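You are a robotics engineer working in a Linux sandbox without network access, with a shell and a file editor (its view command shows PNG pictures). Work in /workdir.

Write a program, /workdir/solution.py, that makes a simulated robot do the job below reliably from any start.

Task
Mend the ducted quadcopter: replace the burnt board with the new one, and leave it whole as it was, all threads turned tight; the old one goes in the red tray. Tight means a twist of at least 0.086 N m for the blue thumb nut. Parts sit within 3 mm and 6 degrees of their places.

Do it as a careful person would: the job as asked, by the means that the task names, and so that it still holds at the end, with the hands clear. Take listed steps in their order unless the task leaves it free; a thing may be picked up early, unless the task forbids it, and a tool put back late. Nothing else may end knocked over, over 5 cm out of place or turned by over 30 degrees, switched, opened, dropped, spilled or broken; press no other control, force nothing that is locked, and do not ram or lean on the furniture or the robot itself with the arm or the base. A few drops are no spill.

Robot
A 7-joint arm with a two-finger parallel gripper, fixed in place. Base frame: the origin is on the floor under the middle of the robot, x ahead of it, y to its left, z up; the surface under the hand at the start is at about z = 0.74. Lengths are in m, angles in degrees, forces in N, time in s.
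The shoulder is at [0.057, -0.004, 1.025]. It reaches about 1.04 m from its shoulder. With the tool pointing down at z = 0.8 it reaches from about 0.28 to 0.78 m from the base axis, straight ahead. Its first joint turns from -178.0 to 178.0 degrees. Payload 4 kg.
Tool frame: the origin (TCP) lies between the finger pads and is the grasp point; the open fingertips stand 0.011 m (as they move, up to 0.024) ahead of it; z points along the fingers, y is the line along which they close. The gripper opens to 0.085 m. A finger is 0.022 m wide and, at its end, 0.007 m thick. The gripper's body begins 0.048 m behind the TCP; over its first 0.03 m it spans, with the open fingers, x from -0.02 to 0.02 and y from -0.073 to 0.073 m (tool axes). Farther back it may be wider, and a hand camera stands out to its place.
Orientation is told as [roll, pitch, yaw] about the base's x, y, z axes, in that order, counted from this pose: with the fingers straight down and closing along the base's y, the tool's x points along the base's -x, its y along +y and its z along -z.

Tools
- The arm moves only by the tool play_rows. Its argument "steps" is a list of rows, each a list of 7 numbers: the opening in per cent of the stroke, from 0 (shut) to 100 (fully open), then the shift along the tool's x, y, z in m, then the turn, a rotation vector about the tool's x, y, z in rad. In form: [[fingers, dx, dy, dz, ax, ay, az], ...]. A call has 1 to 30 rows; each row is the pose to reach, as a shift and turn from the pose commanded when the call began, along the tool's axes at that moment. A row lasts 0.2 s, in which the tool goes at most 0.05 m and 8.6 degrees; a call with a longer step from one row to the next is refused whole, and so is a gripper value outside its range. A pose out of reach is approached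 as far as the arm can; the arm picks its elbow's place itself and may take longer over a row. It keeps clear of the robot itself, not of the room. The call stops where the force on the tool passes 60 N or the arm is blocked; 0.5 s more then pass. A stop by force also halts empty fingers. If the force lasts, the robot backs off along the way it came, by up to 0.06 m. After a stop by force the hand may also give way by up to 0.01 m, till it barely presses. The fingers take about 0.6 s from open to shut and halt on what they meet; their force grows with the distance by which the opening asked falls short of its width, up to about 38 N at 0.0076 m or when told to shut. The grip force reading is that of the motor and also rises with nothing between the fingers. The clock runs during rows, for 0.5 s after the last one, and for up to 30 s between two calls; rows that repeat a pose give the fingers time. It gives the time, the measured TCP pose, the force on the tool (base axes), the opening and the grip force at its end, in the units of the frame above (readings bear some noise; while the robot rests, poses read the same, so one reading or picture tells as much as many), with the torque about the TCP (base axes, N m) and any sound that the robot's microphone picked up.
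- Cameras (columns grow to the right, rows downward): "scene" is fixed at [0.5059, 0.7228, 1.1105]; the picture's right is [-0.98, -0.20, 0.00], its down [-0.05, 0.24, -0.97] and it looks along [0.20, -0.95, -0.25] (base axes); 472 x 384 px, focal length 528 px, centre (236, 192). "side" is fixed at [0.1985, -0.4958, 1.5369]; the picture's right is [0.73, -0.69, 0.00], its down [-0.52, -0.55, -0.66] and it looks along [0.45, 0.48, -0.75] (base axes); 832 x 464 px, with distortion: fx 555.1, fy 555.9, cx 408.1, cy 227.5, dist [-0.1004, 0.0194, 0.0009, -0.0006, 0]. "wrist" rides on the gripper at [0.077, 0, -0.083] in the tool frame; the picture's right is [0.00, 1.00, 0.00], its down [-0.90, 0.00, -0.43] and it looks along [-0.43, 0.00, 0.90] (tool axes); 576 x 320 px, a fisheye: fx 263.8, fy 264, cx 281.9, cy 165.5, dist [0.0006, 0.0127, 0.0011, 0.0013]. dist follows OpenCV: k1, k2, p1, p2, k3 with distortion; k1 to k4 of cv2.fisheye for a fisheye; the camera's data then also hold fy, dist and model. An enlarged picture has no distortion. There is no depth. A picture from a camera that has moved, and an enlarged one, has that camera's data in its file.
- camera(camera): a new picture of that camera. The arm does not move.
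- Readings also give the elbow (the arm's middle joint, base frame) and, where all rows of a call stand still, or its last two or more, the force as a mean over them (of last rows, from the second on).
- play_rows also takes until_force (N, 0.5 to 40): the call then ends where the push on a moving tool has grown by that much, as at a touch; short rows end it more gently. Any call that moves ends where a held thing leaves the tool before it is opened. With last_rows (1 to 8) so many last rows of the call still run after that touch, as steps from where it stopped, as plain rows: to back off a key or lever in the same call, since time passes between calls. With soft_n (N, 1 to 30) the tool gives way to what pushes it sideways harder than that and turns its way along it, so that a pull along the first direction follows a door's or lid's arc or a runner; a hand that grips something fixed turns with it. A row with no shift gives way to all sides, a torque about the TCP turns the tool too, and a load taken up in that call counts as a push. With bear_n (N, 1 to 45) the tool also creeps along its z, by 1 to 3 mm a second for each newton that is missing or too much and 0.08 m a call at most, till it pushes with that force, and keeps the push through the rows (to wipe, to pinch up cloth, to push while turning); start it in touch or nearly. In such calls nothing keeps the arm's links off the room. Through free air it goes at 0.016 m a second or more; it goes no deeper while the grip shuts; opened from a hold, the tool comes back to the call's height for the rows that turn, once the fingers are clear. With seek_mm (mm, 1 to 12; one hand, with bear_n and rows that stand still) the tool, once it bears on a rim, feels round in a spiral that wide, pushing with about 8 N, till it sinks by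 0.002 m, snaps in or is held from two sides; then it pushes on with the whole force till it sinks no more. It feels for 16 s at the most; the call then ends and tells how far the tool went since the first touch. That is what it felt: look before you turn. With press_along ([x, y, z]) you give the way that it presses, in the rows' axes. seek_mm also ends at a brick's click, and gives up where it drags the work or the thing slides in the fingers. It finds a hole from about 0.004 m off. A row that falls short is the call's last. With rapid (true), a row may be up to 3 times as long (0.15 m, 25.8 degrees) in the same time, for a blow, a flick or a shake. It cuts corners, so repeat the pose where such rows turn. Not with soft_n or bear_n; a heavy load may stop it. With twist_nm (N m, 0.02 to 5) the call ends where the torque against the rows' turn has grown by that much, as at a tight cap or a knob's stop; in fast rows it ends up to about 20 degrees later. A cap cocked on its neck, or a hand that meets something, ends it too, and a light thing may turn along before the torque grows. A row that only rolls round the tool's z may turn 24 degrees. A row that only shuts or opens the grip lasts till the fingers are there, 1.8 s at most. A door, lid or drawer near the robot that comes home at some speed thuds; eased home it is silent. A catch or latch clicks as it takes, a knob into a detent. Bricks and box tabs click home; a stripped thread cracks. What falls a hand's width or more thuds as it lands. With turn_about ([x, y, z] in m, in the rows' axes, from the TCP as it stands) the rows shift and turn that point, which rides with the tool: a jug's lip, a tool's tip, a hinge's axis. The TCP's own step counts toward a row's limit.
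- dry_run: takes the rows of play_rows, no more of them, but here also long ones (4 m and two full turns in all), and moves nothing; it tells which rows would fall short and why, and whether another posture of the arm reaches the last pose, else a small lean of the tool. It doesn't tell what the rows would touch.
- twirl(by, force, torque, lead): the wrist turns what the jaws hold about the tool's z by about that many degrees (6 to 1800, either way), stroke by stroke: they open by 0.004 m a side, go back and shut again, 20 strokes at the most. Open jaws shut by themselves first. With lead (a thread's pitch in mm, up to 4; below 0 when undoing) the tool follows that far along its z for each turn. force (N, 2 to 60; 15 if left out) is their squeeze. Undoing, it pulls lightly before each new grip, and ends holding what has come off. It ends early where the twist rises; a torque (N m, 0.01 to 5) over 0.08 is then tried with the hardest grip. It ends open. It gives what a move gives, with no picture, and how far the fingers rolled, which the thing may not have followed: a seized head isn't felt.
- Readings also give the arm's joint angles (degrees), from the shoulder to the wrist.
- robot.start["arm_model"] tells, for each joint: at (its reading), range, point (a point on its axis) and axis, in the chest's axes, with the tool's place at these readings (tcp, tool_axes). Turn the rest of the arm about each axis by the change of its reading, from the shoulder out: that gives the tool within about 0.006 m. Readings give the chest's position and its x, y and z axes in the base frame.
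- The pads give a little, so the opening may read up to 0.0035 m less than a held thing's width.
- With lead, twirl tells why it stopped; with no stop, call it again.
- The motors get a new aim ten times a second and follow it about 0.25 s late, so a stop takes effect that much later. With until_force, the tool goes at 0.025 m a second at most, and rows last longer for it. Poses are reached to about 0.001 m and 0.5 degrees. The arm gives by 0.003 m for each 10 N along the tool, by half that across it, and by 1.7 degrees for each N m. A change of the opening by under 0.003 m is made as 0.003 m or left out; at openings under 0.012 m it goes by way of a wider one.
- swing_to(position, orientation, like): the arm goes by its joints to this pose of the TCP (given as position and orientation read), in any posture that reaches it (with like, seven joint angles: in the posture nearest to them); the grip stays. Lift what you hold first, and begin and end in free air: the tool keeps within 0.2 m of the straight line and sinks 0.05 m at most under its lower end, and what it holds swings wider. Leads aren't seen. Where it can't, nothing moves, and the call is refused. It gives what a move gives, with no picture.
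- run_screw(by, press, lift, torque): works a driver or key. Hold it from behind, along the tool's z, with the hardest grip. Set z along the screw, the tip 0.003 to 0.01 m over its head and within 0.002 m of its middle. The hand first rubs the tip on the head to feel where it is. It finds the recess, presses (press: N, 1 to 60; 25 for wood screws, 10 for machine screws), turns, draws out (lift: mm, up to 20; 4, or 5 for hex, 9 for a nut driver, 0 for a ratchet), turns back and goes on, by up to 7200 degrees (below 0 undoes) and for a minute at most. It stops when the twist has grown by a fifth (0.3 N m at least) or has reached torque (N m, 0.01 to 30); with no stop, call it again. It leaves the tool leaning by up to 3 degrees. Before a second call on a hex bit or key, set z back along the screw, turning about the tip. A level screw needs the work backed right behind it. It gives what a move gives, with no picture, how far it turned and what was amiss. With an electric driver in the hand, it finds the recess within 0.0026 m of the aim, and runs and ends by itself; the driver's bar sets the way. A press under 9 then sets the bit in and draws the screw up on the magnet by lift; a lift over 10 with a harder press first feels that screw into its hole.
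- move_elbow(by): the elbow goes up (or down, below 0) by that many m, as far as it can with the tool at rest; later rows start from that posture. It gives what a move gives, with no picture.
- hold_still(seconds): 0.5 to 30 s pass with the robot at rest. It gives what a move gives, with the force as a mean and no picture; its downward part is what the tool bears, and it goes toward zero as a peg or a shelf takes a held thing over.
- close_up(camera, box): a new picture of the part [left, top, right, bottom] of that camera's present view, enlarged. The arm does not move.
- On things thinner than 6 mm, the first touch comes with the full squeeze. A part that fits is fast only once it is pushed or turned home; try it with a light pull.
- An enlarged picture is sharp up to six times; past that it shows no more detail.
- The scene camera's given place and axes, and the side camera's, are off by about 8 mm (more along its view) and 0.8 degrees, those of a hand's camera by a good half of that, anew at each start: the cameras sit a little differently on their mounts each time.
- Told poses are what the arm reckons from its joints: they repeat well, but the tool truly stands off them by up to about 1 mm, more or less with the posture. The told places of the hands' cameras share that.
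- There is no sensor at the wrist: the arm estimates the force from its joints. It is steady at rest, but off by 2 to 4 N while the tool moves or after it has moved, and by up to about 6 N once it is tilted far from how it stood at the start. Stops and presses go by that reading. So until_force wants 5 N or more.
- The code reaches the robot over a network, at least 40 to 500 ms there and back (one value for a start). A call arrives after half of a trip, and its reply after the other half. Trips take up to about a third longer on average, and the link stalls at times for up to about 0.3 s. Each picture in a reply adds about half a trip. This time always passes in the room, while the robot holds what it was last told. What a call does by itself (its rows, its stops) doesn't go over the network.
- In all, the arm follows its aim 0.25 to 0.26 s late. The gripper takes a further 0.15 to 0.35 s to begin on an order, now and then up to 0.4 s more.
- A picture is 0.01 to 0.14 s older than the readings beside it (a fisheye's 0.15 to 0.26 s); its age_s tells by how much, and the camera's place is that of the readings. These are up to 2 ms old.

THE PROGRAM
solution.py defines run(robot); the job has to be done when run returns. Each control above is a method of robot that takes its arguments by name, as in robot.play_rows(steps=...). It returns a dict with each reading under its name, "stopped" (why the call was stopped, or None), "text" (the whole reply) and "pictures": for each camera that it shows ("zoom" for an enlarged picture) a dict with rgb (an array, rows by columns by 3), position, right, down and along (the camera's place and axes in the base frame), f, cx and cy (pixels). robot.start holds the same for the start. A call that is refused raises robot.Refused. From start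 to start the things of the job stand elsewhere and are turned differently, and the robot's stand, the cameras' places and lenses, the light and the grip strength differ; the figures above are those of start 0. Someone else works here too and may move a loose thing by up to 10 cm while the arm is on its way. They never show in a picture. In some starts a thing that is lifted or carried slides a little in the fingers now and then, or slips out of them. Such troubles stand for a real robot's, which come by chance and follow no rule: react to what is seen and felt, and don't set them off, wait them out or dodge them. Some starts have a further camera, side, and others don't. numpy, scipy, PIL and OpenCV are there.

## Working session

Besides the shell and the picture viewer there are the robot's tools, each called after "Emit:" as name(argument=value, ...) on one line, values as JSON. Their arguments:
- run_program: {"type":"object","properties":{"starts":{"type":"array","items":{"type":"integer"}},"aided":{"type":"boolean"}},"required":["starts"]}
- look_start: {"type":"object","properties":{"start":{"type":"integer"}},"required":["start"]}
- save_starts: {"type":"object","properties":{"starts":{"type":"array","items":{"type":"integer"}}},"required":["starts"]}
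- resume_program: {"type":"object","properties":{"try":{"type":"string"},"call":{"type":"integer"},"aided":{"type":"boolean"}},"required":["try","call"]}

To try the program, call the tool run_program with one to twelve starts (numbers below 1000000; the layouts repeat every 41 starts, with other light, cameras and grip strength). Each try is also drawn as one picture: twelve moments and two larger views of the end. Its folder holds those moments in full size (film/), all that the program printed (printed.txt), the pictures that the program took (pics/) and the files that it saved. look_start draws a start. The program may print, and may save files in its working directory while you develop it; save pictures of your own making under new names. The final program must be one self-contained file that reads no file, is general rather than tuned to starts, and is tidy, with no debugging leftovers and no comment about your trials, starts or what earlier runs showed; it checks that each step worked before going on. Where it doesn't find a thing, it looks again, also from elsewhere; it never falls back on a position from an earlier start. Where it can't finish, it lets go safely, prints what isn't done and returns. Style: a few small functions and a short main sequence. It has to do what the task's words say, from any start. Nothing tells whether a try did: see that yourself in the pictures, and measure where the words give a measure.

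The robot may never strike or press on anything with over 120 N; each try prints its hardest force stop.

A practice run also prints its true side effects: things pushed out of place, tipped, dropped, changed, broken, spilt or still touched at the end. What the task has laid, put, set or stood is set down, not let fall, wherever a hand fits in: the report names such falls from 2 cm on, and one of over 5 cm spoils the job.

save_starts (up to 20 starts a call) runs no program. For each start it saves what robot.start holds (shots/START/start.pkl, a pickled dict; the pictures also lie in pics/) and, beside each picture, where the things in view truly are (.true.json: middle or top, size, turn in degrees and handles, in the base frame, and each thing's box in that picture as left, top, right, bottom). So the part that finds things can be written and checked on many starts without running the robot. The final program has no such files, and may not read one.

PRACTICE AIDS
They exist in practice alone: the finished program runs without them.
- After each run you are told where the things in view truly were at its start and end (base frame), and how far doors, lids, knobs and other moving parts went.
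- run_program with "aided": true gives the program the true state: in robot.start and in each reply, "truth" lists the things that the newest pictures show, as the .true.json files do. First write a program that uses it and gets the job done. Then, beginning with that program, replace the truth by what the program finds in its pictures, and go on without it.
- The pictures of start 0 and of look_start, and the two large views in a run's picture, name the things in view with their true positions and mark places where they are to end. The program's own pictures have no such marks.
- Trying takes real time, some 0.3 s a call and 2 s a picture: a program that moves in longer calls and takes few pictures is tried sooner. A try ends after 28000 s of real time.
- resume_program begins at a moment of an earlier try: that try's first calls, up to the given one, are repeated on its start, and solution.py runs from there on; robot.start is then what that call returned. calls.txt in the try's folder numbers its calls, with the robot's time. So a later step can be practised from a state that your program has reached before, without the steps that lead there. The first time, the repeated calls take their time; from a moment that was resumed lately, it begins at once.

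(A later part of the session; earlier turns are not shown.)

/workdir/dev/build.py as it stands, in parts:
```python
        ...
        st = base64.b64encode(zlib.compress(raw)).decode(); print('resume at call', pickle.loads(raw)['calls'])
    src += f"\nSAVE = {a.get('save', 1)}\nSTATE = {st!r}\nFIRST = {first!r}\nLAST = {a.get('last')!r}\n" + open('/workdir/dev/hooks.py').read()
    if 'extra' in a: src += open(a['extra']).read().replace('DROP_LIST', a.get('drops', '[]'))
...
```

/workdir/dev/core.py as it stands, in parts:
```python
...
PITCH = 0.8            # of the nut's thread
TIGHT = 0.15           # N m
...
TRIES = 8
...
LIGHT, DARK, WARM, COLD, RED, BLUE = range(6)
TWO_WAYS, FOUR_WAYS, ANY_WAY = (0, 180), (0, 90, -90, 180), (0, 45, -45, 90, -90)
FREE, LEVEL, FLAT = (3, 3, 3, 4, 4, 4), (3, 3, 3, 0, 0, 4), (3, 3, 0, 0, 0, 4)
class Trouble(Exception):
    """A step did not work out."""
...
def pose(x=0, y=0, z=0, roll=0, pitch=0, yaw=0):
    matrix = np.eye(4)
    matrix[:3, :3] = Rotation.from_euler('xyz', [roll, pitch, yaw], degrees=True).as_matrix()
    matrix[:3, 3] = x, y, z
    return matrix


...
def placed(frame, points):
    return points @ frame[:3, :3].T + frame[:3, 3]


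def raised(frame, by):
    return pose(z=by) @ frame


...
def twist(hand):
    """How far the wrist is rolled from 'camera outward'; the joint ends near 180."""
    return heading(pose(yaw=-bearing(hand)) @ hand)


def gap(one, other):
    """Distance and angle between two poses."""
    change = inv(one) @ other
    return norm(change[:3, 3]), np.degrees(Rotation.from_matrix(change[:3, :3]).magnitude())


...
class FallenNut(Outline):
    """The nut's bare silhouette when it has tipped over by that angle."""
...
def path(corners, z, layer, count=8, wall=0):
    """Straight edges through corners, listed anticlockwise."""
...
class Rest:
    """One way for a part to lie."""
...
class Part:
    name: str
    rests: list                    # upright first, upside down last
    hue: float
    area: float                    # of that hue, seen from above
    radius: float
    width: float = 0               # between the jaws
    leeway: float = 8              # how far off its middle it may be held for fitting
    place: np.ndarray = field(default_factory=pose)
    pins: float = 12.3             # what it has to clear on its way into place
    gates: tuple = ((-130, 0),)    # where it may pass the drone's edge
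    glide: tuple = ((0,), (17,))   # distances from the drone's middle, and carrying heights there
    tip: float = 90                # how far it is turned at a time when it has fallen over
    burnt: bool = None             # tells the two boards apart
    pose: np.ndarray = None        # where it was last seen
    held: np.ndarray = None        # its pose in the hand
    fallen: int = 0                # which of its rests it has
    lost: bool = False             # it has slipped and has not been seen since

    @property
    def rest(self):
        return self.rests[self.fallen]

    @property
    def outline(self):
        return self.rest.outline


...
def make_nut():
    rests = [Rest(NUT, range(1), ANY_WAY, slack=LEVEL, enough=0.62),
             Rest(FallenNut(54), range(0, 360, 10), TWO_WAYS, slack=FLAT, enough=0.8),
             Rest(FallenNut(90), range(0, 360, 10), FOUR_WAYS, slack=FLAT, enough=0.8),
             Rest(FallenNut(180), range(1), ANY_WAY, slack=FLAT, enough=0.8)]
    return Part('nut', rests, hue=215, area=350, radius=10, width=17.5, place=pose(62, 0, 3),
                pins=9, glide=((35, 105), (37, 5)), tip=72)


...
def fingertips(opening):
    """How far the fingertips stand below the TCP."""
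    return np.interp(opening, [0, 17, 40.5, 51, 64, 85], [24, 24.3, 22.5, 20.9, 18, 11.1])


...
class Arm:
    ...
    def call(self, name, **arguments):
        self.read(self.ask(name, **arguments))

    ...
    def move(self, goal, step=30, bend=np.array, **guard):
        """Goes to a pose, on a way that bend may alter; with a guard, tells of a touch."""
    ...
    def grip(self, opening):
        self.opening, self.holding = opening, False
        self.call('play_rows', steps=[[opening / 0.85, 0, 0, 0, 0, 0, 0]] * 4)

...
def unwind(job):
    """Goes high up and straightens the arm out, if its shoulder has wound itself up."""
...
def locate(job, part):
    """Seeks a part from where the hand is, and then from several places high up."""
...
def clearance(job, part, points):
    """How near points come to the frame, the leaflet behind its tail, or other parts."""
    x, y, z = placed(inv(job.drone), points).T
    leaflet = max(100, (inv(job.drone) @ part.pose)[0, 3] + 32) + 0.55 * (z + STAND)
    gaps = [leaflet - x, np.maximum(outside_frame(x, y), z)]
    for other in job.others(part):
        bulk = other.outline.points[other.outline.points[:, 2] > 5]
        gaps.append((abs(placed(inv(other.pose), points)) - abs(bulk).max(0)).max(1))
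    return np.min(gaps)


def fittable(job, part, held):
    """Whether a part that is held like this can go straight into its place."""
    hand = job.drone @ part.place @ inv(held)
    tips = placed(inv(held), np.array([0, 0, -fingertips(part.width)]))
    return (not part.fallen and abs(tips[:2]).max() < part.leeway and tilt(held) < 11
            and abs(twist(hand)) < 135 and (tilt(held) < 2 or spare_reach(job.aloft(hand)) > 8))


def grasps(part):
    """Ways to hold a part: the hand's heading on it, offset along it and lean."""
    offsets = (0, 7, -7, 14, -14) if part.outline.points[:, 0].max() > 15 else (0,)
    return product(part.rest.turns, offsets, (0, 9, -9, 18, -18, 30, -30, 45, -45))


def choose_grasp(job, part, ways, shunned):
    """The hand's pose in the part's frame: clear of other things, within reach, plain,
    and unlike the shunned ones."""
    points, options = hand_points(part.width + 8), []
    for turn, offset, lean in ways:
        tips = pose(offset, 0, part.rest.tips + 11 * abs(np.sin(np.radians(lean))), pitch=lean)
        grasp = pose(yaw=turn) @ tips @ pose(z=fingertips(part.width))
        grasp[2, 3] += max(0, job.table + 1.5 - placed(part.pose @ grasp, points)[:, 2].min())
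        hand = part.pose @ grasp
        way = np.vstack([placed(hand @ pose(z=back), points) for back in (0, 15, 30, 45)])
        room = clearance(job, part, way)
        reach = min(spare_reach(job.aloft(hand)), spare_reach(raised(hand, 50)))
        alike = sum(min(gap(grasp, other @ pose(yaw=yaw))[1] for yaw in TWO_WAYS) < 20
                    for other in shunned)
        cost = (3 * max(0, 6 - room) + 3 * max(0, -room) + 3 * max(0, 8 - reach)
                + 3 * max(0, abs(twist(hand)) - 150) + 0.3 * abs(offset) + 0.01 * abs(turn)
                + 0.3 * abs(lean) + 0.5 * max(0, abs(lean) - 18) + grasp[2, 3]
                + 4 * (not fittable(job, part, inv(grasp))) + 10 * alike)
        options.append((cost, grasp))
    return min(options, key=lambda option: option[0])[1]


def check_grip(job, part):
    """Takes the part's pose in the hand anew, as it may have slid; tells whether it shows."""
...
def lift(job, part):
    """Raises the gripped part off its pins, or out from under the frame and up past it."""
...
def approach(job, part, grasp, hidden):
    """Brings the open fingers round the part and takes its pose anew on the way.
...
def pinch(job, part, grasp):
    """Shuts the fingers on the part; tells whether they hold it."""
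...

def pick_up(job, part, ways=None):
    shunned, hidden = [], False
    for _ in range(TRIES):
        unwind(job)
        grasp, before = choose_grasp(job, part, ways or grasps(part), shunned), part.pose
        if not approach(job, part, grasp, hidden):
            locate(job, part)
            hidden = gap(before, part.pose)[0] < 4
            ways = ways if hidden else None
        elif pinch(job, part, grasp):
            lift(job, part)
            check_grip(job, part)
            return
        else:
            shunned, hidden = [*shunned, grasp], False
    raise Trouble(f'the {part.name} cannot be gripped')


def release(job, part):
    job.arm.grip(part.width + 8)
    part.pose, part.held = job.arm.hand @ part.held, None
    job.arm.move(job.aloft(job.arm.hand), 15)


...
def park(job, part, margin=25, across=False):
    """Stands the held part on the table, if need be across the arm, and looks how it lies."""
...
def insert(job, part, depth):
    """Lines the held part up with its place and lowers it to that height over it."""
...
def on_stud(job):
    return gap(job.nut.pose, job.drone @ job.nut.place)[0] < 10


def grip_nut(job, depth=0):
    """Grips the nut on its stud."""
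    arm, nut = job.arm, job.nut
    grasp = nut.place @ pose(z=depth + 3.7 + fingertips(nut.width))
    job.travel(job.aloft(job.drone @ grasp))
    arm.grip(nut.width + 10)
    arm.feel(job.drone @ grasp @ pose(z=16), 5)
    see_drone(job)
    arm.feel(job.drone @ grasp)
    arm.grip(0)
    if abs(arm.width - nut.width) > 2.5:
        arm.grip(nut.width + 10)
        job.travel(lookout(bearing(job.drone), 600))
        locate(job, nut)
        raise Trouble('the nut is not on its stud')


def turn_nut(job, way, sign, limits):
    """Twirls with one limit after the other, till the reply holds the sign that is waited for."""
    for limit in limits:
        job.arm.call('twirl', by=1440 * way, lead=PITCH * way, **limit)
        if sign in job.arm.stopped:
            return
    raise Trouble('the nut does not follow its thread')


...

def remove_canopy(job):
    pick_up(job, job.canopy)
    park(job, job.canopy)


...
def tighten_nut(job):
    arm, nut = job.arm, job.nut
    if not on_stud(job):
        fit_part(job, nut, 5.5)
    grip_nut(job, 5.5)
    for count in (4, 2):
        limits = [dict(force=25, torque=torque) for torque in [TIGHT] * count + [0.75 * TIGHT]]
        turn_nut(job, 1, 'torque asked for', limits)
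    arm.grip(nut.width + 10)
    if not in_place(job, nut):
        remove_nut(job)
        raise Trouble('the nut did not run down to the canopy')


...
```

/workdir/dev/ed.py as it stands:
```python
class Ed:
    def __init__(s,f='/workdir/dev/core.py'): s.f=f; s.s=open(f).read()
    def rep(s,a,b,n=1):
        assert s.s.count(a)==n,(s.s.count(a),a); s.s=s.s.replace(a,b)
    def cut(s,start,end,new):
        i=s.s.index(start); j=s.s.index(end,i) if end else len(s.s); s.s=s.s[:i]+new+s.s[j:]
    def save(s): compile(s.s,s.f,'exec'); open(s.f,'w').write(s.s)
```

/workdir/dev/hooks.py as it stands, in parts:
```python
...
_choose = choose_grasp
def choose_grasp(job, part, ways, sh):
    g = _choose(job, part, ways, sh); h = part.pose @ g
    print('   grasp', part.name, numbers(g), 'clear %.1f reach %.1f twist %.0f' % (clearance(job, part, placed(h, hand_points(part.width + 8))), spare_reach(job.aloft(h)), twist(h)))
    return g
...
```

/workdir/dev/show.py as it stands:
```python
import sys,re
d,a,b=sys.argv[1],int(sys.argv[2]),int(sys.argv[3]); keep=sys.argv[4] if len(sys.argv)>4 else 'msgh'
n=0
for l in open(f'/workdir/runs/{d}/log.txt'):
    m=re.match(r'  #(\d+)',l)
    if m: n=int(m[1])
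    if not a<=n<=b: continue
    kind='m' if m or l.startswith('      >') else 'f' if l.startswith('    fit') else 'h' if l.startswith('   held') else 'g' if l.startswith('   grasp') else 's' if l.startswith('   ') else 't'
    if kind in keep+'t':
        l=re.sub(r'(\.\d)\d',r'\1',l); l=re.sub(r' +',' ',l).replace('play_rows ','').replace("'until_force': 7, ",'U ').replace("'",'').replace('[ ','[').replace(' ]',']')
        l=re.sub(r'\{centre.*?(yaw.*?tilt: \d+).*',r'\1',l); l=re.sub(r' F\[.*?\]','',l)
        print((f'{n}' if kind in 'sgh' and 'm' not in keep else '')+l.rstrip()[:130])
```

Emit:
run_program(starts=[0,3,7,12,18,25,32,37], aided=true)

```text
start 0: the program ran to its end; ended at 764 s after 340 calls; force stops 0; side effects: none; picture: runs/039_start0/film.png
truly, at the start (base frame, m): new board middle [0.686, 0.071, 0.744], turned 150.0 degrees; orange canopy middle [0.663, -0.065, 0.802], turned -90.0 degrees; blue thumb nut middle [0.722, -0.065, 0.797], turned -90.0 degrees; red tray top [0.62, -0.315, 0.743], turned -90.0 degrees; antistatic pad middle [0.61, 0.155, 0.744], turned -90.0 degrees
truly, at the end (base frame, m): new board middle [0.686, 0.071, 0.744], turned 150.0 degrees; orange canopy middle [0.662, -0.065, 0.802], turned -90.0 degrees; blue thumb nut middle [0.697, -0.082, 0.795], turned 83.0 degrees; red tray top [0.62, -0.315, 0.743], turned -90.0 degrees; red tray middle [0.62, -0.315, 0.752], turned -90.0 degrees; leaflet middle [0.923, 0.044, 0.873], turned -93.0 degrees; antistatic pad middle [0.61, 0.155, 0.744], turned -90.0 degrees
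[#65] DROP 52 -5 18: ([36, -31, 8], 90)
[#90] drop: the arm fell short of its goal
[#125] drop: the nut cannot be gripped
[#136] drop: the arm fell short of its goal
[#202] DROP 51 -4 22: ([37, -4, 21], 95)
[#241] drop: the nut cannot be gripped
[#320] DROP 52 -4 19: ([37, -17, 8], 90)
[#328] drop: the arm fell short of its goal
[#331] drop: the arm fell short of its goal
[#334] drop: the arm fell short of its goal
[#337] drop: the arm fell short of its goal
[#340] Not done: trials

start 3: the program ran to its end; ended at 591 s after 283 calls; force stops 0; side effects: none; picture: runs/039_start3/film.png
truly, at the start (base frame, m): new board middle [0.649, 0.015, 0.744], turned 149.0 degrees; orange canopy middle [0.613, -0.115, 0.802], turned -90.0 degrees; blue thumb nut middle [0.672, -0.115, 0.797], turned -90.0 degrees; red tray top [0.57, -0.365, 0.743], turned -90.0 degrees; antistatic pad middle [0.56, 0.105, 0.744], turned -90.0 degrees
truly, at the end (base frame, m): new board middle [0.649, 0.015, 0.744], turned 149.0 degrees; orange canopy middle [0.613, -0.115, 0.802], turned -90.0 degrees; blue thumb nut middle [0.697, -0.053, 0.748], turned 87.0 degrees; red tray top [0.57, -0.365, 0.743], turned -90.0 degrees; leaflet middle [0.826, -0.119, 0.873], turned -87.0 degrees; antistatic pad middle [0.56, 0.105, 0.744], turned -90.0 degrees; red tray middle [0.57, -0.365, 0.752], turned -90.0 degrees
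[#65] DROP 64 -1 17: ([76, -2, 9], 91)
[#129] DROP 50 1 17: ([87, 63, -38], 90)
[#170] drop: the nut cannot be gripped
[#213] drop: the nut cannot be gripped
[#246] drop: the nut cannot be gripped
[#280] drop: the nut cannot be gripped
[#283] Not done: trials

start 7: the program ran to its end; ended at 1157 s after 718 calls; force stops 0; side effects: none; picture: runs/039_start7/film.png
truly, at the start (base frame, m): new board middle [0.604, 0.156, 0.744], turned -174.0 degrees; orange canopy middle [0.613, 0.035, 0.802], turned -90.0 degrees; blue thumb nut middle [0.672, 0.035, 0.797], turned -90.0 degrees; red tray top [0.57, -0.215, 0.743], turned -90.0 degrees; red tray middle [0.57, -0.215, 0.752], turned -90.0 degrees
truly, at the end (base frame, m): 
[#41] remove_nut: the part slipped out of the fingers
[#144] remove_nut: the nut cannot be gripped
[#271] DROP 61 -4 17: ([43, -30, 7], 180)
[#371] DROP 63 -3 23: None
[#479] drop: the nut cannot be gripped
[#557] drop: the nut cannot be gripped
[#635] drop: the nut cannot be gripped
[#715] drop: the nut cannot be gripped
[#718] Not done: trials

start 12: the program ran to its end; ended at 916 s after 416 calls; force stops 0; side effects: none; picture: runs/039_start12/film.png
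truly, at the start (base frame, m): new board middle [0.566, -0.092, 0.744], turned 78.0 degrees; orange canopy middle [0.713, -0.065, 0.802], turned -90.0 degrees; blue thumb nut middle [0.772, -0.065, 0.797], turned -90.0 degrees; red tray top [0.67, -0.315, 0.743], turned -90.0 degrees
truly, at the end (base frame, m): new board middle [0.566, -0.092, 0.744], turned 78.0 degrees; orange canopy middle [0.713, -0.065, 0.802], turned -90.0 degrees; red tray top [0.67, -0.315, 0.743], turned -90.0 degrees
[#67] DROP 61 2 22: ([72, 12, 9], 90)
[#159] DROP 57 3 24: ([84, 43, -38], 90)
[#224] recover: the nut is nowhere to be seen
[#287] recover: the nut is nowhere to be seen
[#350] recover: the nut is nowhere to be seen
[#413] recover: the nut is nowhere to be seen
[#416] Not done: trials

start 18: the program ran to its end; ended at 458 s after 203 calls; force stops 0; side effects: none; picture: runs/039_start18/film.png
truly, at the start (base frame, m): new board middle [0.717, 0.107, 0.751], turned -128.0 degrees; orange canopy middle [0.663, -0.065, 0.802], turned -90.0 degrees; blue thumb nut middle [0.722, -0.065, 0.797], turned -90.0 degrees; red tray top [0.62, -0.315, 0.743], turned -90.0 degrees; antistatic pad middle [0.675, 0.125, 0.744], turned -88.0 degrees
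truly, at the end (base frame, m): new board middle [0.717, 0.107, 0.751], turned -128.0 degrees; orange canopy middle [0.662, -0.065, 0.802], turned -90.0 degrees; blue thumb nut middle [0.697, -0.06, 0.798], turned -79.0 degrees; red tray top [0.62, -0.315, 0.743], turned -90.0 degrees; leaflet middle [0.936, -0.11, 0.873], turned -82.0 degrees; antistatic pad middle [0.675, 0.125, 0.744], turned -88.0 degrees; red tray middle [0.62, -0.315, 0.752], turned -90.0 degrees
[#65] DROP 54 3 17: ([38, 6, 12], 90)
[#102] drop: the nut cannot be gripped
[#133] drop: the nut cannot be gripped
[#168] drop: the nut cannot be gripped
[#200] drop: the nut cannot be gripped
[#203] Not done: trials

start 25: the program ran to its end; ended at 686 s after 398 calls; force stops 0; side effects: none; picture: runs/039_start25/film.png
truly, at the start (base frame, m): new board middle [0.609, 0.292, 0.744], turned -84.0 degrees; orange canopy middle [0.663, -0.015, 0.802], turned -90.0 degrees; blue thumb nut middle [0.722, -0.015, 0.797], turned -90.0 degrees; red tray top [0.62, -0.265, 0.743], turned -90.0 degrees; antistatic pad middle [0.61, 0.205, 0.744], turned -90.0 degrees
truly, at the end (base frame, m): new board middle [0.609, 0.292, 0.744], turned -84.0 degrees; orange canopy middle [0.663, -0.015, 0.802], turned -90.0 degrees; red tray top [0.62, -0.265, 0.743], turned -90.0 degrees
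[#65] DROP 63 2 24: ([86, 38, -39], 90)
[#143] recover: the nut is nowhere to be seen
[#227] recover: the nut is nowhere to be seen
[#319] recover: the nut is nowhere to be seen
[#395] recover: the nut is nowhere to be seen
[#398] Not done: trials

start 32: the program ran to its end; ended at 883 s after 418 calls; force stops 0; side effects: none; picture: runs/039_start32/film.png
truly, at the start (base frame, m): new board middle [0.748, 0.155, 0.744], turned 127.0 degrees; orange canopy middle [0.713, -0.015, 0.802], turned -90.0 degrees; blue thumb nut middle [0.772, -0.015, 0.797], turned -90.0 degrees; red tray top [0.67, -0.265, 0.743], turned -90.0 degrees
truly, at the end (base frame, m): new board middle [0.748, 0.155, 0.744], turned 127.0 degrees; orange canopy middle [0.708, 0.002, 0.806], turned -92.0 degrees; blue thumb nut middle [0.806, 0.001, 0.748], turned -113.0 degrees; burnt board middle [0.71, -0.015, 0.791], turned -88.0 degrees; red tray top [0.67, -0.265, 0.743], turned -90.0 degrees; leaflet middle [0.961, -0.024, 0.873], turned -99.0 degrees; antistatic pad middle [0.66, 0.205, 0.744], turned -90.0 degrees; red tray middle [0.67, -0.265, 0.752], turned -90.0 degrees
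[#43] remove_nut: the part slipped out of the fingers
[#121] DROP 56 -1 22: ([44, -2, 11], 90)
[#187] DROP 58 -2 22: ([37, -27, 7], 180)
[#285] DROP 66 5 22: ([95, 17, -39], 90)
[#328] drop: the nut cannot be gripped
[#357] drop: the nut cannot be gripped
[#386] drop: the nut cannot be gripped
[#415] drop: the nut cannot be gripped
[#418] Not done: trials

start 37: the program ran to its end; ended at 706 s after 389 calls; force stops 0; side effects: none; picture: runs/039_start37/film.png
truly, at the start (base frame, m): new board middle [0.489, 0.072, 0.744], turned 87.0 degrees; orange canopy middle [0.613, 0.035, 0.802], turned -90.0 degrees; blue thumb nut middle [0.672, 0.035, 0.797], turned -90.0 degrees; red tray top [0.57, -0.215, 0.743], turned -90.0 degrees; antistatic pad middle [0.56, 0.255, 0.744], turned -90.0 degrees
truly, at the end (base frame, m): new board middle [0.489, 0.072, 0.744], turned 87.0 degrees; orange canopy middle [0.613, 0.035, 0.802], turned -90.0 degrees; blue thumb nut middle [0.7, 0.084, 0.748], turned 116.0 degrees; red tray top [0.57, -0.215, 0.743], turned -90.0 degrees; leaflet middle [0.848, 0.031, 0.873], turned -93.0 degrees; antistatic pad middle [0.56, 0.255, 0.744], turned -90.0 degrees; red tray middle [0.57, -0.215, 0.752], turned -90.0 degrees
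[#37] remove_nut: the nut does not follow its thread
[#76] DROP 65 2 17: ([131, 140, -37], 90)
[#147] DROP 64 5 24: ([92, 49, -37], 43)
[#219] drop: the nut cannot be gripped
[#275] drop: the nut cannot be gripped
[#329] drop: the nut cannot be gripped
[#386] drop: the nut cannot be gripped
[#389] Not done: trials
```

```bash
cd /workdir && for s in 7 32; do echo == $s; python3 dev/show.py 039_start$s 34 50 msgh | cut -c1-140 | uniq; done; echo == 37; python3 dev/show.py 039_start37 31 50 msgh | cut -c1-140 | uniq; echo == 7 more;  python3 dev/show.py 039_start7 50 271 sgh | grep -v NOT | cut -c1-120
```

```text
== 7
 #34 t195 twirl {by: -1440, lead: -0.8, force: 35} -> [61.7 0.7 35.2 0.3 -0.2 -169.5] w28.1 g0 j[-14, 60, -41, 64, 38, 69, 165]
 > fingers rolled: -720.0
 > strokes: 5
 #35 t262 twirl {by: -1440, lead: -0.8, force: 35} -> [62.3 0.0 43.5 0.4 -0.2 -169.8] w17.9 g31 j[-14, 59, -40, 63, 36, 70, 166]
 > fingers rolled: -720.0
 > strokes: 5
 > stopped: it has come off its thread and is still held
 #36 t264 {n: 4, g: 0} -> [62.2 0.0 43.2 0.4 -0.3 -169.8] w17.9 g31 j[-14, 59, -40, 63, 36, 70, 166]
 #37 t265 {n: 6, g: 0} -> [62.4 0.2 59.4 0.4 -0.2 -169.8] w17.9 g30 j[-14, 58, -41, 62, 36, 72, 166]
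 held [0.1 -0.3 -30.4 -0. 0. -0.] was [0. 0. -29.9 0. 0. 0.]
 #39 t267 {n: 1, g: 0} -> [62.2 0.2 54.5 0.4 -0.3 -169.8] w17.9 g31 j[-14, 58, -40, 62, 36, 71, 166]
 #40 t269 {n: 7, g: 0} -> [-129.7 -1.2 36.1 0.4 -0.1 -169.8] w17.9 g31 j[-23, 40, -42, 108, 38, 46, 151]
 #41 t273 {n: 22, g: 0} -> [-134.3 37.2 35.5 0.5 -0.2 72.3] w0.0 g25 j[1, 34, -11, 108, 9, 39, 54]
 > stopped in row 16: the held thing left the tool; the commanded pose is now the measured one
remove_nut: the part slipped out of the fingers
 #42 t275 {n: 4, g: 8} -> [-134.5 37.4 35.4 0.5 -0.2 72.3] w8.2 g0 j[1, 34, -11, 108, 9, 39, 54]
 #43 t276 {n: 2, g: 8} -> [-133.9 37.1 69. 0.4 -0.2 72.3] w8.2 g0 j[0, 30, -12, 107, 8, 44, 55]
 nut NOT seen rest0 yaw: 166.0, tilt: 90
 nut seen rest2 [502.0 81.0 740.1 0. 0. -103.6] yaw: 166.0, tilt: 90
 grasp nut [0. 0. 25.7 0. 0. 90.] clear -9.9 reach 215.6 twist -23
 #47 t281 {n: 12, g: 8} -> [-107.9 47.5 67. -0.2 0.1 -13.9] w8.2 g0 j[18, 32, 11, 102, -8, 47, -17]
 #48 t283 {n: 4, g: 26} -> [-107.8 47.4 67.2 -0.2 0.1 -13.8] w26.1 g0 j[18, 32, 11, 102, -8, 47, -17]
 nut NOT seen rest2 yaw: 166.0, tilt: 90
 #50 t285 {n: 4, g: 26} -> [-20.4 69.4 129.9 0.1 0. 0.0] w26.1 g0 j[15, 37, 8, 78, -5, 65, -7]
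== 32
 #34 t60 {n: 4, g: 0} -> [61.4 -0.2 31.0 0.2 0.1 -0.0] w18.0 g28 j[-2, 72, -1, 23, 0, 85, 0]
 #35 t136 twirl {by: -1440, lead: -0.8, force: 35} -> [61.6 -0.3 33.0 0.2 0.2 159.1] w27.9 g0 j[-4, 72, -15, 23, 14, 85, 156]
 > fingers rolled: -880.0
 > strokes: 6
 #36 t205 twirl {by: -1440, lead: -0.8, force: 35} -> [60.3 -0.2 35.1 -0.6 0.8 159.1] w27.9 g0 j[-5, 70, -17, 27, 16, 82, 155]
 > fingers rolled: -720.0
 > strokes: 5
 #37 t272 twirl {by: -1440, lead: -0.8, force: 35} -> [60.7 -0.1 41.2 -0.6 0.6 159.1] w18.0 g29 j[-5, 71, -17, 25, 16, 84, 155]
 > fingers rolled: -720.0
 > strokes: 5
 > stopped: it has come off its thread and is still held
 #38 t274 {n: 4, g: 0} -> [60.7 -0.0 41.3 -0.6 0.6 159.1] w18.0 g29 j[-5, 71, -17, 25, 16, 84, 155]
 #39 t275 {n: 6, g: 0} -> [60.8 0.0 56.4 -0.6 0.6 159.1] w18.0 g29 j[-4, 70, -17, 24, 16, 86, 156]
 held [0.4 -0.0 -28.6 0.0 0.1 0.] was [0. 0. -29.9 0. 0. 0.]
 #41 t277 {n: 1, g: 0} -> [60.6 0.0 54.3 -0.6 0.6 159.1] w18.0 g28 j[-4, 70, -17, 24, 16, 86, 156]
 #42 t279 {n: 7, g: 0} -> [-130.2 -1.4 34.0 -0.6 0.6 159.1] w18.0 g29 j[-13, 44, -20, 89, 17, 50, 146]
 #43 t280 {n: 21, g: 0} -> [-131.3 10.0 34.0 -0.6 0.5 130.0] w0.0 g24 j[-8, 43, -12, 89, 11, 48, 120]
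 > stopped in row 5: the held thing left the tool; the commanded pose is now the measured one
remove_nut: the part slipped out of the fingers
 #44 t282 {n: 4, g: 8} -> [-131.4 10.4 33.9 -0.6 0.5 130.0] w7.9 g0 j[-7, 43, -12, 89, 11, 48, 120]
 #45 t283 {n: 2, g: 8} -> [-132.2 9.8 68.1 -0.6 0.5 130.0] w7.9 g0 j[-8, 40, -13, 88, 10, 53, 121]
 nut seen rest2 [417.5 -35.9 740.5 0. 0. 105.4] yaw: -165.0, tilt: 90
 grasp nut [0. 0. 25.7 0. 0. 0.] clear 123.0 reach 130.6 twist 110
 #48 t286 {n: 6, g: 8} -> [-292.9 -27.6 68.0 -0.1 0.1 106.3] w7.9 g0 j[-13, 24, -9, 119, 6, 38, 105]
 #49 t288 {n: 4, g: 26} -> [-292.7 -27.4 67.8 -0.1 0.1 106.4] w26.0 g0 j[-13, 24, -9, 118, 6, 38, 106]
 nut seen rest2 [416.9 -36.5 740.5 0. 0. 104.9] yaw: -165.0, tilt: 90
== 37
 #31 t52 {U n: 8, g: 27} -> [61.9 0.2 31.5 0. -0.1 -0.2] w27.6 g0 j[3, 53, 0, 66, 0, 61, -3]
 #32 t54 {n: 4, g: 0} -> [61.9 -0.1 31.6 -0.1 -0.1 -0.2] w18.0 g39 j[3, 53, 0, 66, 0, 61, -3]
 #33 t130 twirl {by: -1440, lead: -0.8, force: 35} -> [62.9 -0.5 37.0 -0.5 0.4 -170.4] w27.6 g0 j[-15, 59, -42, 65, 37, 68, 165]
 > fingers rolled: -910.0
 > strokes: 6
 #34 t199 twirl {by: -1440, lead: -0.8, force: 35} -> [62.5 -0.6 40.4 -0.8 -0.1 -170.2] w25.6 g0 j[-15, 59, -41, 64, 36, 69, 166]
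 > fingers rolled: -720.0
 > strokes: 5
 #35 t272 twirl {by: -1440, lead: -0.8, force: 35} -> [63.2 -1.0 46.8 0.5 -0.4 15.1] w0.0 g31 j[2, 52, -1, 65, 0, 63, 12]
 > fingers rolled: -542.0
 > strokes: 5
 > stopped: the grip shut on nothing
 #36 t274 twirl {by: -1440, lead: -0.8, force: 35} -> [63.2 -1.1 46.8 0.5 -0.4 15.1] w0.0 g31 j[2, 52, -1, 65, 0, 63, 12]
 > fingers rolled: 0.0
 > strokes: 0
 > stopped: the jaws are shut, and hold nothing
 #37 t276 twirl {by: -1440, lead: -0.8, force: 35} -> [63.2 -1.1 46.8 0.5 -0.4 15.1] w0.0 g31 j[2, 52, -1, 65, 0, 63, 12]
 > fingers rolled: 0.0
 > strokes: 0
 > stopped: the jaws are shut, and hold nothing
remove_nut: the nut does not follow its thread
 #38 t278 {n: 4, g: 8} -> [63.2 -1.0 46.8 0.5 -0.4 15.1] w7.9 g0 j[2, 52, -1, 65, 0, 63, 12]
 #39 t279 {n: 1, g: 8} -> [62.0 -1.0 67.6 0.5 -0.3 15.1] w7.9 g0 j[2, 50, -1, 64, 0, 65, 12]
 #40 t280 {n: 3, g: 8} -> [63.3 0.1 67.8 0.2 0.1 -0.2] w7.9 g0 j[4, 51, 2, 63, -2, 66, -2]
 #41 t282 {n: 4, g: 27} -> [63.3 0.1 67.7 0.2 0.1 -0.1] w28.1 g0 j[4, 51, 2, 63, -2, 66, -1]
 #42 t284 {U n: 5, g: 27} -> [61.5 0.1 46.8 -0.1 -0.2 -0.1] w28.1 g0 j[4, 52, 3, 65, -2, 63, -2]
 #44 t286 {U n: 9, g: 27} -> [61.5 -0.1 31.3 -0.1 -0.2 0.2] w28.1 g0 j[4, 53, 2, 66, -2, 61, -1]
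 #45 t288 {n: 4, g: 0} -> [61.6 -0.3 31.3 -0.1 -0.2 0.3] w17.5 g39 j[4, 53, 2, 66, -2, 61, -1]
 #46 t298 twirl {by: -1440, lead: -0.8, force: 35} -> [63.7 0.4 37.3 0.1 0.1 -170.0] w17.5 g38 j[-14, 59, -41, 64, 37, 69, 165]
 > fingers rolled: -190.0
 > strokes: 2
 > stopped: it has come off its thread and is still held
 #47 t299 {n: 4, g: 0} -> [63.7 0.4 37.1 0.1 0. -170.0] w17.5 g39 j[-14, 59, -41, 64, 37, 69, 165]
 #48 t301 {n: 6, g: 0} -> [63.9 0.3 53.3 0. 0. -170.0] w17.5 g39 j[-14, 58, -41, 63, 37, 70, 166]
 held [0.5 0.1 -23.9 0.0 0.1 0.] was [0. 0. -29.9 0. 0. 0.]
 #50 t302 {n: 1, g: 0} -> [63.9 0.4 47.7 0.1 0. -170.0] w17.5 g39 j[-14, 59, -41, 63, 37, 70, 166]
== 7 more
85 nut seen rest2 [502.4 81.2 740.1 0. 0. -105.1] yaw: 166.0, tilt: 90
85 grasp nut [0. 0. 25.7 0. 0. 90.] clear -10.7 reach 215.9 twist -24
94 grasp nut [-0. -12.1 28.0 0. -30. 90.] clear -8.9 reach 32.9 twist -25
97 nut seen rest2 [501.4 80.9 740.1 0. 0. -105.5] yaw: 166.0, tilt: 90
99 nut seen rest2 [501.7 80.5 740.1 0. 0. -105.0] yaw: 166.0, tilt: 90
102 grasp nut [0. 0. 25.7 0. 0. 90.] clear -10.1 reach 215.2 twist -24
142 nut seen rest2 [502.4 81.1 740.1 0. 0. -104.8] yaw: 166.0, tilt: 90
remove_nut: the nut cannot be gripped
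146 grasp nut [0. 0. 25.7 0. 0. 90.] clear -10.6 reach 215.9 twist -24
185 nut seen rest2 [502.0 81.5 740.1 0. 0. -105.0] yaw: 166.0, tilt: 90
185 grasp nut [0. 0. 25.7 0. 0. 90.] clear -10.3 reach 215.7 twist -24
194 grasp nut [-0. -12.1 28.0 0. -30. 90.] clear -8.5 reach 32.5 twist -25
197 nut seen rest2 [501.2 80.7 740.1 0. 0. -104.6] yaw: 166.0, tilt: 90
199 nut seen rest2 [501.1 80.3 740.1 0. 0. -103.9] yaw: 166.0, tilt: 90
211 nut seen rest2 [473.3 89.5 740.1 0. 0. -35.4] yaw: -124.0, tilt: 90
211 grasp nut [-3.8 0. 27.1 0. -9. 0.] clear 11.1 reach 150.0 twist -47
214 nut seen rest2 [473.1 89.4 740.1 0. 0. -34.1] yaw: -124.0, tilt: 90
216 nut seen rest2 [473.0 89.2 740.1 0. 0. -32.9] yaw: -124.0, tilt: 90
227 nut seen rest2 [404.8 90.0 740.1 0. 0. 102.5] yaw: 13.0, tilt: 90
232 grasp nut [12.1 0. 28.0 0. 30. 0.] clear 53.9 reach 180.2 twist 88
234 nut seen rest2 [404.9 90.2 740.1 0. 0. 103.6] yaw: 13.0, tilt: 90
236 nut seen rest2 [404.9 90.6 740.1 0. 0. 102.5] yaw: 13.0, tilt: 90
247 nut seen rest0 [407.1 86.6 741.3 0. 0. 12.0] yaw: 81.0, tilt: 0
247 grasp nut [0. 0. 25.7 0. 0. 0.] clear 56.5 reach 129.0 twist 0
251 nut seen rest0 [406.3 86.3 739.8 0. 0. 12.0] yaw: 81.0, tilt: 0
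253 nut seen rest0 [406.0 85.9 739.6 0. 0. 12.0] yaw: 81.0, tilt: 0
262 held [-0.1 -0.2 -25.9 0.2 0.1 -0.0] was [0.0 0.0 -25.7 0.3 0.2 -0.0]
DROP 61 -4 17: ([43, -30, 7], 180)
```

```bash
cd /workdir && for a in "0 65 340" "18 65 140" "32 285 360"; do set -- $a; echo == $1; python3 dev/show.py 039_start$1 $2 $3 sg | grep -v NOT | cut -c1-120 | head -42; done
```

```text
== 0
71 nut seen rest2 [694.1 -96.4 786.7 0. 0. 174.6] yaw: 84.0, tilt: 90
71 grasp nut [-0. 3.8 27.1 0. -9. -90.] clear -6.3 reach 73.5 twist 93
79 nut seen rest2 [694.1 -96.1 786.7 0. 0. 174.5] yaw: 84.0, tilt: 90
79 grasp nut [-0. 3.8 27.1 0. -9. -90.] clear -6.6 reach 73.7 twist 93
83 nut seen rest2 [694.1 -96.0 786.7 0. 0. 172.7] yaw: 84.0, tilt: 90
85 nut seen rest2 [694.5 -95.7 786.7 0. 0. 173.9] yaw: 84.0, tilt: 90
88 grasp nut [0. 17.1 26.4 -0. 45. 90.] clear -3.8 reach 22.9 twist -87
drop: the arm fell short of its goal
92 grasp nut [-0. 3.8 27.1 0. -9. -90.] clear -7.2 reach 74.0 twist 92
94 nut seen rest2 [694.2 -95.8 786.7 0. 0. 172.0] yaw: 84.0, tilt: 90
96 nut seen rest2 [694.3 -96.5 786.7 0. 0. 177.7] yaw: 84.0, tilt: 90
99 grasp nut [-0. 12.1 28.0 -0. -30. -90.] clear -3.6 reach 38.8 twist 97
102 nut seen rest2 [694.4 -95.7 786.7 0. 0. 171.8] yaw: 84.0, tilt: 90
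104 nut seen rest2 [694.3 -95.7 786.7 0. 0. 172.2] yaw: 84.0, tilt: 90
107 grasp nut [0. 3.8 27.1 0. 9. 90.] clear -7.8 reach 75.9 twist -90
111 nut seen rest2 [693.9 -96.2 786.7 0. 0. 176.2] yaw: 84.0, tilt: 90
113 nut seen rest2 [693.7 -96.2 786.7 0. 0. 179.6] yaw: 84.0, tilt: 90
116 grasp nut [-0. 12.1 28.0 -0. -30. -90.] clear -3.3 reach 34.0 twist 98
120 nut seen rest2 [694.4 -95.4 786.7 0. 0. 171.7] yaw: 84.0, tilt: 90
122 nut seen rest2 [694.0 -95.6 786.7 0. 0. 171.8] yaw: 84.0, tilt: 90
drop: the nut cannot be gripped
127 grasp nut [-0. 3.8 27.1 0. -9. -90.] clear -8.0 reach 76.6 twist 90
129 nut seen rest2 [694.2 -95.8 786.7 0. 0. 172.6] yaw: 84.0, tilt: 90
131 nut seen rest2 [694.3 -96.5 786.7 0. 0. 177.0] yaw: 84.0, tilt: 90
134 grasp nut [0. 17.1 26.4 -0. 45. 90.] clear -1.9 reach 9.4 twist -84
drop: the arm fell short of its goal
138 grasp nut [0. 0. 25.7 0. 0. 90.] clear -5.9 reach 78.5 twist -85
140 nut seen rest2 [694.1 -95.9 786.7 0. 0. 173.3] yaw: 84.0, tilt: 90
142 nut seen rest2 [693.7 -96.3 786.7 0. 0. 177.7] yaw: 84.0, tilt: 90
145 grasp nut [0. 12.1 28.0 -0. 30. 90.] clear -3.8 reach 39.6 twist -83
148 nut seen rest2 [693.5 -95.7 786.7 0. 0. -179.3] yaw: 84.0, tilt: 90
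150 nut seen rest2 [693.5 -96.0 786.7 0. 0. -173.3] yaw: 84.0, tilt: 90
162 nut seen rest2 [457.2 -9.9 739.9 0. 0. -89.7] yaw: 178.0, tilt: 90
162 grasp nut [12.1 0. 28.0 0. 30. 0.] clear 45.2 reach 213.7 twist -87
165 nut seen rest2 [456.1 -9.7 739.9 0. 0. -92.5] yaw: 178.0, tilt: 90
167 nut seen rest2 [456.3 -9.8 739.9 0. 0. -89.9] yaw: 178.0, tilt: 90
178 nut seen rest0 [455.9 -4.6 740.9 0. 0. -0.5] yaw: 158.0, tilt: 0
178 grasp nut [0. 0. 25.7 0. 0. 0.] clear 56.3 reach 164.7 twist 0
182 nut seen rest0 [456.3 -5.2 739.3 0. 0. -0.5] yaw: 158.0, tilt: 0
184 nut seen rest0 [455.9 -5.2 739.1 0. 0. -0.5] yaw: 158.0, tilt: 0
DROP 51 -4 22: ([37, -4, 21], 95)
207 nut seen rest2 [694.5 -71.7 804.7 0. 0. -175.8] yaw: 79.0, tilt: 95
== 18
70 nut seen rest2 [693.5 -58.3 785.8 0. 0. -168.5] yaw: -79.0, tilt: 90
70 grasp nut [0. 0. 25.7 0. 0. 180.] clear -16.6 reach 83.9 twist 16
74 nut seen rest2 [693.0 -61.7 785.8 0. 0. -168.8] yaw: -79.0, tilt: 90
76 nut seen rest2 [693.2 -60.9 785.8 0. 0. -172.9] yaw: -79.0, tilt: 90
79 grasp nut [0. 0. 25.7 0. 0. 180.] clear -15.6 reach 83.9 twist 12
81 nut seen rest2 [692.6 -60.8 785.8 0. 0. -170.7] yaw: -79.0, tilt: 90
83 nut seen rest2 [692.8 -60.9 785.8 0. 0. -174.3] yaw: -79.0, tilt: 90
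86 grasp nut [12.1 -0. 28.0 0. -30. 180.] clear -15.9 reach 206.2 twist 11
89 nut seen rest2 [694.6 -60.4 785.8 0. 0. -169.7] yaw: -79.0, tilt: 90
91 nut seen rest2 [695.1 -61.2 785.8 0. 0. -167.8] yaw: -79.0, tilt: 90
94 grasp nut [0. 0. 25.7 0. 0. 180.] clear -14.5 reach 82.1 twist 17
97 nut seen rest2 [692.9 -60.8 785.8 0. 0. -172.8] yaw: -79.0, tilt: 90
99 nut seen rest2 [692.4 -60.7 785.8 0. 0. -170.3] yaw: -79.0, tilt: 90
drop: the nut cannot be gripped
104 grasp nut [0. 0. 25.7 0. 0. 180.] clear -15.5 reach 84.7 twist 15
105 nut seen rest2 [692.8 -60.0 785.8 0. 0. -173.5] yaw: -79.0, tilt: 90
107 nut seen rest2 [692.6 -60.0 785.8 0. 0. -172.9] yaw: -79.0, tilt: 90
110 grasp nut [0. 0. 25.7 0. 0. 180.] clear -16.5 reach 84.6 twist 12
112 nut seen rest2 [692.5 -60.1 785.8 0. 0. -168.6] yaw: -79.0, tilt: 90
114 nut seen rest2 [692.6 -60.2 785.8 0. 0. -172.5] yaw: -79.0, tilt: 90
117 grasp nut [12.1 -0. 28.0 0. -30. 180.] clear -16.4 reach 207.5 twist 13
120 nut seen rest2 [694.3 -61.0 785.8 0. 0. -167.6] yaw: -79.0, tilt: 90
122 nut seen rest2 [695.6 -60.8 785.8 0. 0. -171.7] yaw: -79.0, tilt: 90
125 grasp nut [0. 0. 25.7 0. 0. 180.] clear -15.2 reach 81.6 twist 13
128 nut seen rest2 [692.6 -60.9 785.8 0. 0. -173.3] yaw: -79.0, tilt: 90
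130 nut seen rest2 [692.4 -61.2 785.8 0. 0. -164.0] yaw: -79.0, tilt: 90
drop: the nut cannot be gripped
135 grasp nut [0. 0. 25.7 0. 0. 180.] clear -14.1 reach 84.7 twist 21
137 nut seen rest2 [692.7 -61.2 785.8 0. 0. -165.6] yaw: -79.0, tilt: 90
139 nut seen rest2 [692.8 -61.5 785.8 0. 0. -166.8] yaw: -79.0, tilt: 90
== 32
290 nut seen rest2 [802.7 0.7 740.5 0. 0. 158.5] yaw: -113.0, tilt: 90
290 grasp nut [3.8 -0. 27.1 0. -9. 180.] clear -13.3 reach 39.8 twist -22
302 nut seen rest2 [803.6 1.6 740.5 0. 0. 158.4] yaw: -113.0, tilt: 90
304 nut seen rest2 [803.7 1.3 740.5 0. 0. 157.5] yaw: -113.0, tilt: 90
307 grasp nut [3.8 -0. 27.1 0. -9. 180.] clear -13.0 reach 38.4 twist -23
309 nut seen rest2 [803.8 1.5 740.5 0. 0. 157.8] yaw: -113.0, tilt: 90
311 nut seen rest2 [804.0 1.3 740.5 0. 0. 157.0] yaw: -113.0, tilt: 90
314 grasp nut [3.8 -0. 27.1 0. -9. 180.] clear -12.8 reach 37.9 twist -23
316 nut seen rest2 [803.6 1.5 740.5 0. 0. 158.3] yaw: -113.0, tilt: 90
318 nut seen rest2 [803.8 1.5 740.5 0. 0. 157.3] yaw: -113.0, tilt: 90
321 grasp nut [3.8 -0. 27.1 0. -9. 180.] clear -13.0 reach 38.3 twist -23
323 nut seen rest2 [803.6 1.6 740.5 0. 0. 158.9] yaw: -113.0, tilt: 90
325 nut seen rest2 [803.9 1.2 740.5 0. 0. 157.4] yaw: -113.0, tilt: 90
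drop: the nut cannot be gripped
330 grasp nut [3.8 -0. 27.1 0. -9. 180.] clear -12.8 reach 38.2 twist -23
331 nut seen rest2 [803.4 1.4 740.5 0. 0. 158.2] yaw: -113.0, tilt: 90
333 nut seen rest2 [803.8 1.4 740.5 0. 0. 157.6] yaw: -113.0, tilt: 90
336 grasp nut [3.8 -0. 27.1 0. -9. 180.] clear -12.8 reach 38.3 twist -23
338 nut seen rest2 [803.6 1.6 740.5 0. 0. 158.2] yaw: -113.0, tilt: 90
340 nut seen rest2 [803.8 1.4 740.5 0. 0. 157.2] yaw: -113.0, tilt: 90
343 grasp nut [3.8 -0. 27.1 0. -9. 180.] clear -13.0 reach 38.1 twist -23
345 nut seen rest2 [803.8 1.4 740.5 0. 0. 157.8] yaw: -113.0, tilt: 90
347 nut seen rest2 [803.9 1.3 740.5 0. 0. 157.1] yaw: -113.0, tilt: 90
350 grasp nut [3.8 -0. 27.1 0. -9. 180.] clear -13.0 reach 38.0 twist -23
352 nut seen rest2 [803.6 1.6 740.5 0. 0. 157.9] yaw: -113.0, tilt: 90
354 nut seen rest2 [804.1 1.3 740.5 0. 0. 156.8] yaw: -113.0, tilt: 90
drop: the nut cannot be gripped
359 grasp nut [3.8 -0. 27.1 0. -9. 180.] clear -12.9 reach 37.7 twist -23
360 nut seen rest2 [803.8 1.6 740.5 0. 0. 158.0] yaw: -113.0, tilt: 90
```

```bash
cd /workdir && python3 - <<'E'
import sys; sys.path.insert(0,'dev')
from ed import Ed
e=Ed()
# regrip before every twirl when undoing
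e.cut("def turn_nut(job, way, sign, limits):","def remove_canopy(job):",'''def unscrew(job):
    """Undoes the nut and ends holding it; grips it anew now and then, as the fingers creep up."""
    for depth in (0, 2, 4, 5, 5):
        grip_nut(job, depth)
        job.arm.call('twirl', by=-1440, lead=-PITCH, force=35)
        if 'come off' in job.arm.stopped:
            return job.arm.grip(0)
    raise Trouble('the nut does not come off')


def screw_down(job, calls):
    """Turns the nut till the twist is reached; the last call settles for less."""
    for torque in [TIGHT] * calls + [0.75 * TIGHT]:
        job.arm.call('twirl', by=1440, lead=PITCH, force=25, torque=torque)
        if 'torque asked for' in job.arm.stopped:
            return
    raise Trouble('the nut does not get tight')


def remove_nut(job):
    arm, nut = job.arm, job.nut
    if on_stud(job):
        unscrew(job)
        arm.holding, nut.held = True, pose(z=-4.5 - fingertips(nut.width))
        arm.move(raised(arm.hand, 8), 3)
        check_grip(job, nut)
    else:
        pick_up(job, nut)
    park(job, nut)


''')
e.rep("""    for count in (4, 2):
        limits = [dict(force=25, torque=torque) for torque in [TIGHT] * count + [0.75 * TIGHT]]
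        turn_nut(job, 1, 'torque asked for', limits)
""","""    screw_down(job, 4)
    screw_down(job, 2)
""")
e.rep("def grip_nut(job, depth=0):","def grip_nut(job, depth):")
e.rep('"""Grips the nut on its stud."""','"""Grips the nut on its stud, where it stands that far over its seat."""')
e.rep("pins=9, glide=((35, 105), (37, 5)), tip=72)","pins=9, glide=((35, 62, 105), (37, 19, 5)), tip=72)")
# grasps
e.rep("TWO_WAYS, FOUR_WAYS, ANY_WAY = (0, 180), (0, 90, -90, 180), (0, 45, -45, 90, -90)",
      "TWO_WAYS, FOUR_WAYS, ANY_WAY = (0, 180), (0, 90, -90, 180), range(-135, 181, 45)")
e.rep("Rest(FallenNut(54), range(0, 360, 10), TWO_WAYS,","Rest(FallenNut(54), range(0, 360, 10), ANY_WAY,")
e.rep("Rest(FallenNut(90), range(0, 360, 10), FOUR_WAYS,","Rest(FallenNut(90), range(0, 360, 10), ANY_WAY,")
e.rep("""    offsets = (0, 7, -7, 14, -14) if part.outline.points[:, 0].max() > 15 else (0,)
""","""    offsets = min(7, part.radius / 3) * np.array([0, 1, -1, 2, -2])
""")
e.rep("""        gaps.append((abs(placed(inv(other.pose), points)) - abs(bulk).max(0)).max(1))
""","""        local = placed(inv(other.pose), points)
        gaps.append(np.c_[local - bulk.max(0), (bulk.min(0) - local)[:, :2]].max(1))
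""")
e.rep("def choose_grasp(job, part, ways, shunned):","def choose_grasp(job, part, ways):")
e.rep("    and unlike the shunned ones.","    and unlike those that were tried in vain.")
e.rep("for other in shunned)","for other in part.tried)")
e.rep("""                + 3 * max(0, abs(twist(hand)) - 150) + 0.3 * abs(offset) + 0.01 * abs(turn)
""","""                + 3 * max(0, abs(twist(hand)) - 150) + 0.3 * abs(offset) + 0.01 * abs(turn)
                + 3 * abs(np.sin(np.radians(turn))) * (turn % 90 or part.fallen == 1 > 0)
""".replace("                + 3 * abs(np.sin(np.radians(turn))) * (turn % 90 or part.fallen == 1 > 0)\n",""))
e.rep("+ 4 * (not fittable(job, part, inv(grasp))) + 10 * alike)","+ 4 * (not fittable(job, part, inv(grasp))) + 5 * bool(turn % 90) + 10 * alike)")
e.rep("""    lost: bool = False             # it has slipped and has not been seen since
""","""    lost: bool = False             # it has slipped and has not been seen since
    tried: list = field(default_factory=list)   # grasps that have failed since it was last held
""")
e.cut("def pick_up(job, part, ways=None):","def release(job, part):",'''def pick_up(job, part, ways=None):
    hidden = False
    for _ in range(TRIES):
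        unwind(job)
        grasp, before = choose_grasp(job, part, ways or grasps(part)), part.pose
        part.tried.append(grasp)
        if not approach(job, part, grasp, hidden):
            part.tried.pop()
            locate(job, part)
            hidden = gap(before, part.pose)[0] < 4
            ways = ways if hidden else None
        elif pinch(job, part, grasp):
            part.tried.clear()
            lift(job, part)
            check_grip(job, part)
            return
        else:
            hidden = False
    raise Trouble(f'the {part.name} cannot be gripped')


''')
e.save()
h=Ed('/workdir/dev/hooks.py')
h.rep("def choose_grasp(job, part, ways, sh):\n    g = _choose(job, part, ways, sh)","def choose_grasp(job, part, ways):\n    g = _choose(job, part, ways)")
h.save()
E
grep -n "def choose_grasp" -A24 dev/core.py; python3 dev/show.py 039_start0 86 91 m | cut -c1-200; grep -A1 "#90 \|#328 " runs/039_start0/log.txt | grep '>' | cut -c1-260
```

```text
765:def choose_grasp(job, part, ways):
766-    """The hand's pose in the part's frame: clear of other things, within reach, plain,
767-    and unlike those that were tried in vain."""
768-    points, options = hand_points(part.width + 8), []
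769-    for turn, offset, lean in ways:
770-        tips = pose(offset, 0, part.rest.tips + 11 * abs(np.sin(np.radians(lean))), pitch=lean)
771-        grasp = pose(yaw=turn) @ tips @ pose(z=fingertips(part.width))
772-        grasp[2, 3] += max(0, job.table + 1.5 - placed(part.pose @ grasp, points)[:, 2].min())
773-        hand = part.pose @ grasp
774-        way = np.vstack([placed(hand @ pose(z=back), points) for back in (0, 15, 30, 45)])
775-        room = clearance(job, part, way)
776-        reach = min(spare_reach(job.aloft(hand)), spare_reach(raised(hand, 50)))
777-        alike = sum(min(gap(grasp, other @ pose(yaw=yaw))[1] for yaw in TWO_WAYS) < 20
778-                    for other in part.tried)
779-        cost = (3 * max(0, 6 - room) + 3 * max(0, -room) + 3 * max(0, 8 - reach)
780-                + 3 * max(0, abs(twist(hand)) - 150) + 0.3 * abs(offset) + 0.01 * abs(turn)
781-                + 0.3 * abs(lean) + 0.5 * max(0, abs(lean) - 18) + grasp[2, 3]
782-                + 4 * (not fittable(job, part, inv(grasp))) + 5 * bool(turn % 90) + 10 * alike)
783-        options.append((cost, grasp))
784-    return min(options, key=lambda option: option[0])[1]
785-
786-
787-def check_grip(job, part):
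788-    """Takes the part's pose in the hand anew, as it may have slid; tells whether it shows."""
789-    if part.fallen:
 #87 t347 {U n: 4, g: 26} -> [33.6 -38.3 50.1 0.1 -9.1 83.7] w25.6 g0 j[-16, 57, -7, 54, -3, 70, 97]
 > stopped in row 4: the force on the tool changed by as much as was asked; the commanded pose now lies on the rows line, as far a
 #88 t349 {U n: 12, g: 26} -> [33.8 -38.3 50.1 0.1 -9.1 83.6] w25.6 g0 j[-16, 57, -7, 54, -3, 70, 97]
 > stopped in row 5: the force on the tool changed by as much as was asked; the commanded pose now lies on the rows line, as far a
 #89 t350 {n: 1, g: 26} -> [32.9 -40.5 66.6 0. -9.1 83.6] w25.6 g0 j[-17, 56, -7, 53, -3, 72, 97]
 #90 t353 {n: 22, g: 26} -> [30.9 -63.5 67.0 0.2 15.4 2.1] w25.6 g0 j[-10, 79, 14, 2, -10, 114, 13]
 > out of reach, approached as far as the arm can: row 12 (row 12: joint 4 at its end (1 is at the shoulder); short by 0.01 m and 
drop: the arm fell short of its goal
 #91 t355 {n: 4, g: 34} -> [30.6 -63.1 68.0 0.2 15.3 2.2] w33.6 g0 j[-10, 79, 14, 2, -10, 114, 13]
  #90 t353 play_rows {'n': 22, 'g': 26} -> [ 30.94 -63.5   67.08   0.2   15.4    2.1 ] F[2.9, 1.0, 0.1] w25.6 g0 j[-10, 79, 14, 2, -10, 114, 13]
      > out of reach, approached as far as the arm can: row 12 (row 12: joint 4 at its end (1 is at the shoulder); short by 0.001 m and 5.0 degrees)
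  #328 t749 play_rows {'n': 15, 'g': 42} -> [  4.56 -72.75  97.38  -0.    22.8  -50.2 ] F[4.3, 2.4, -1.1] w41.6 g0 j[-20, 76, -12, 8, -2, 116, -36]
      > out of reach, approached as far as the arm can: row 9 (row 9: joint 6 at its end (1 is at the shoulder); short by 0.007 m and 9.0 degrees)
```

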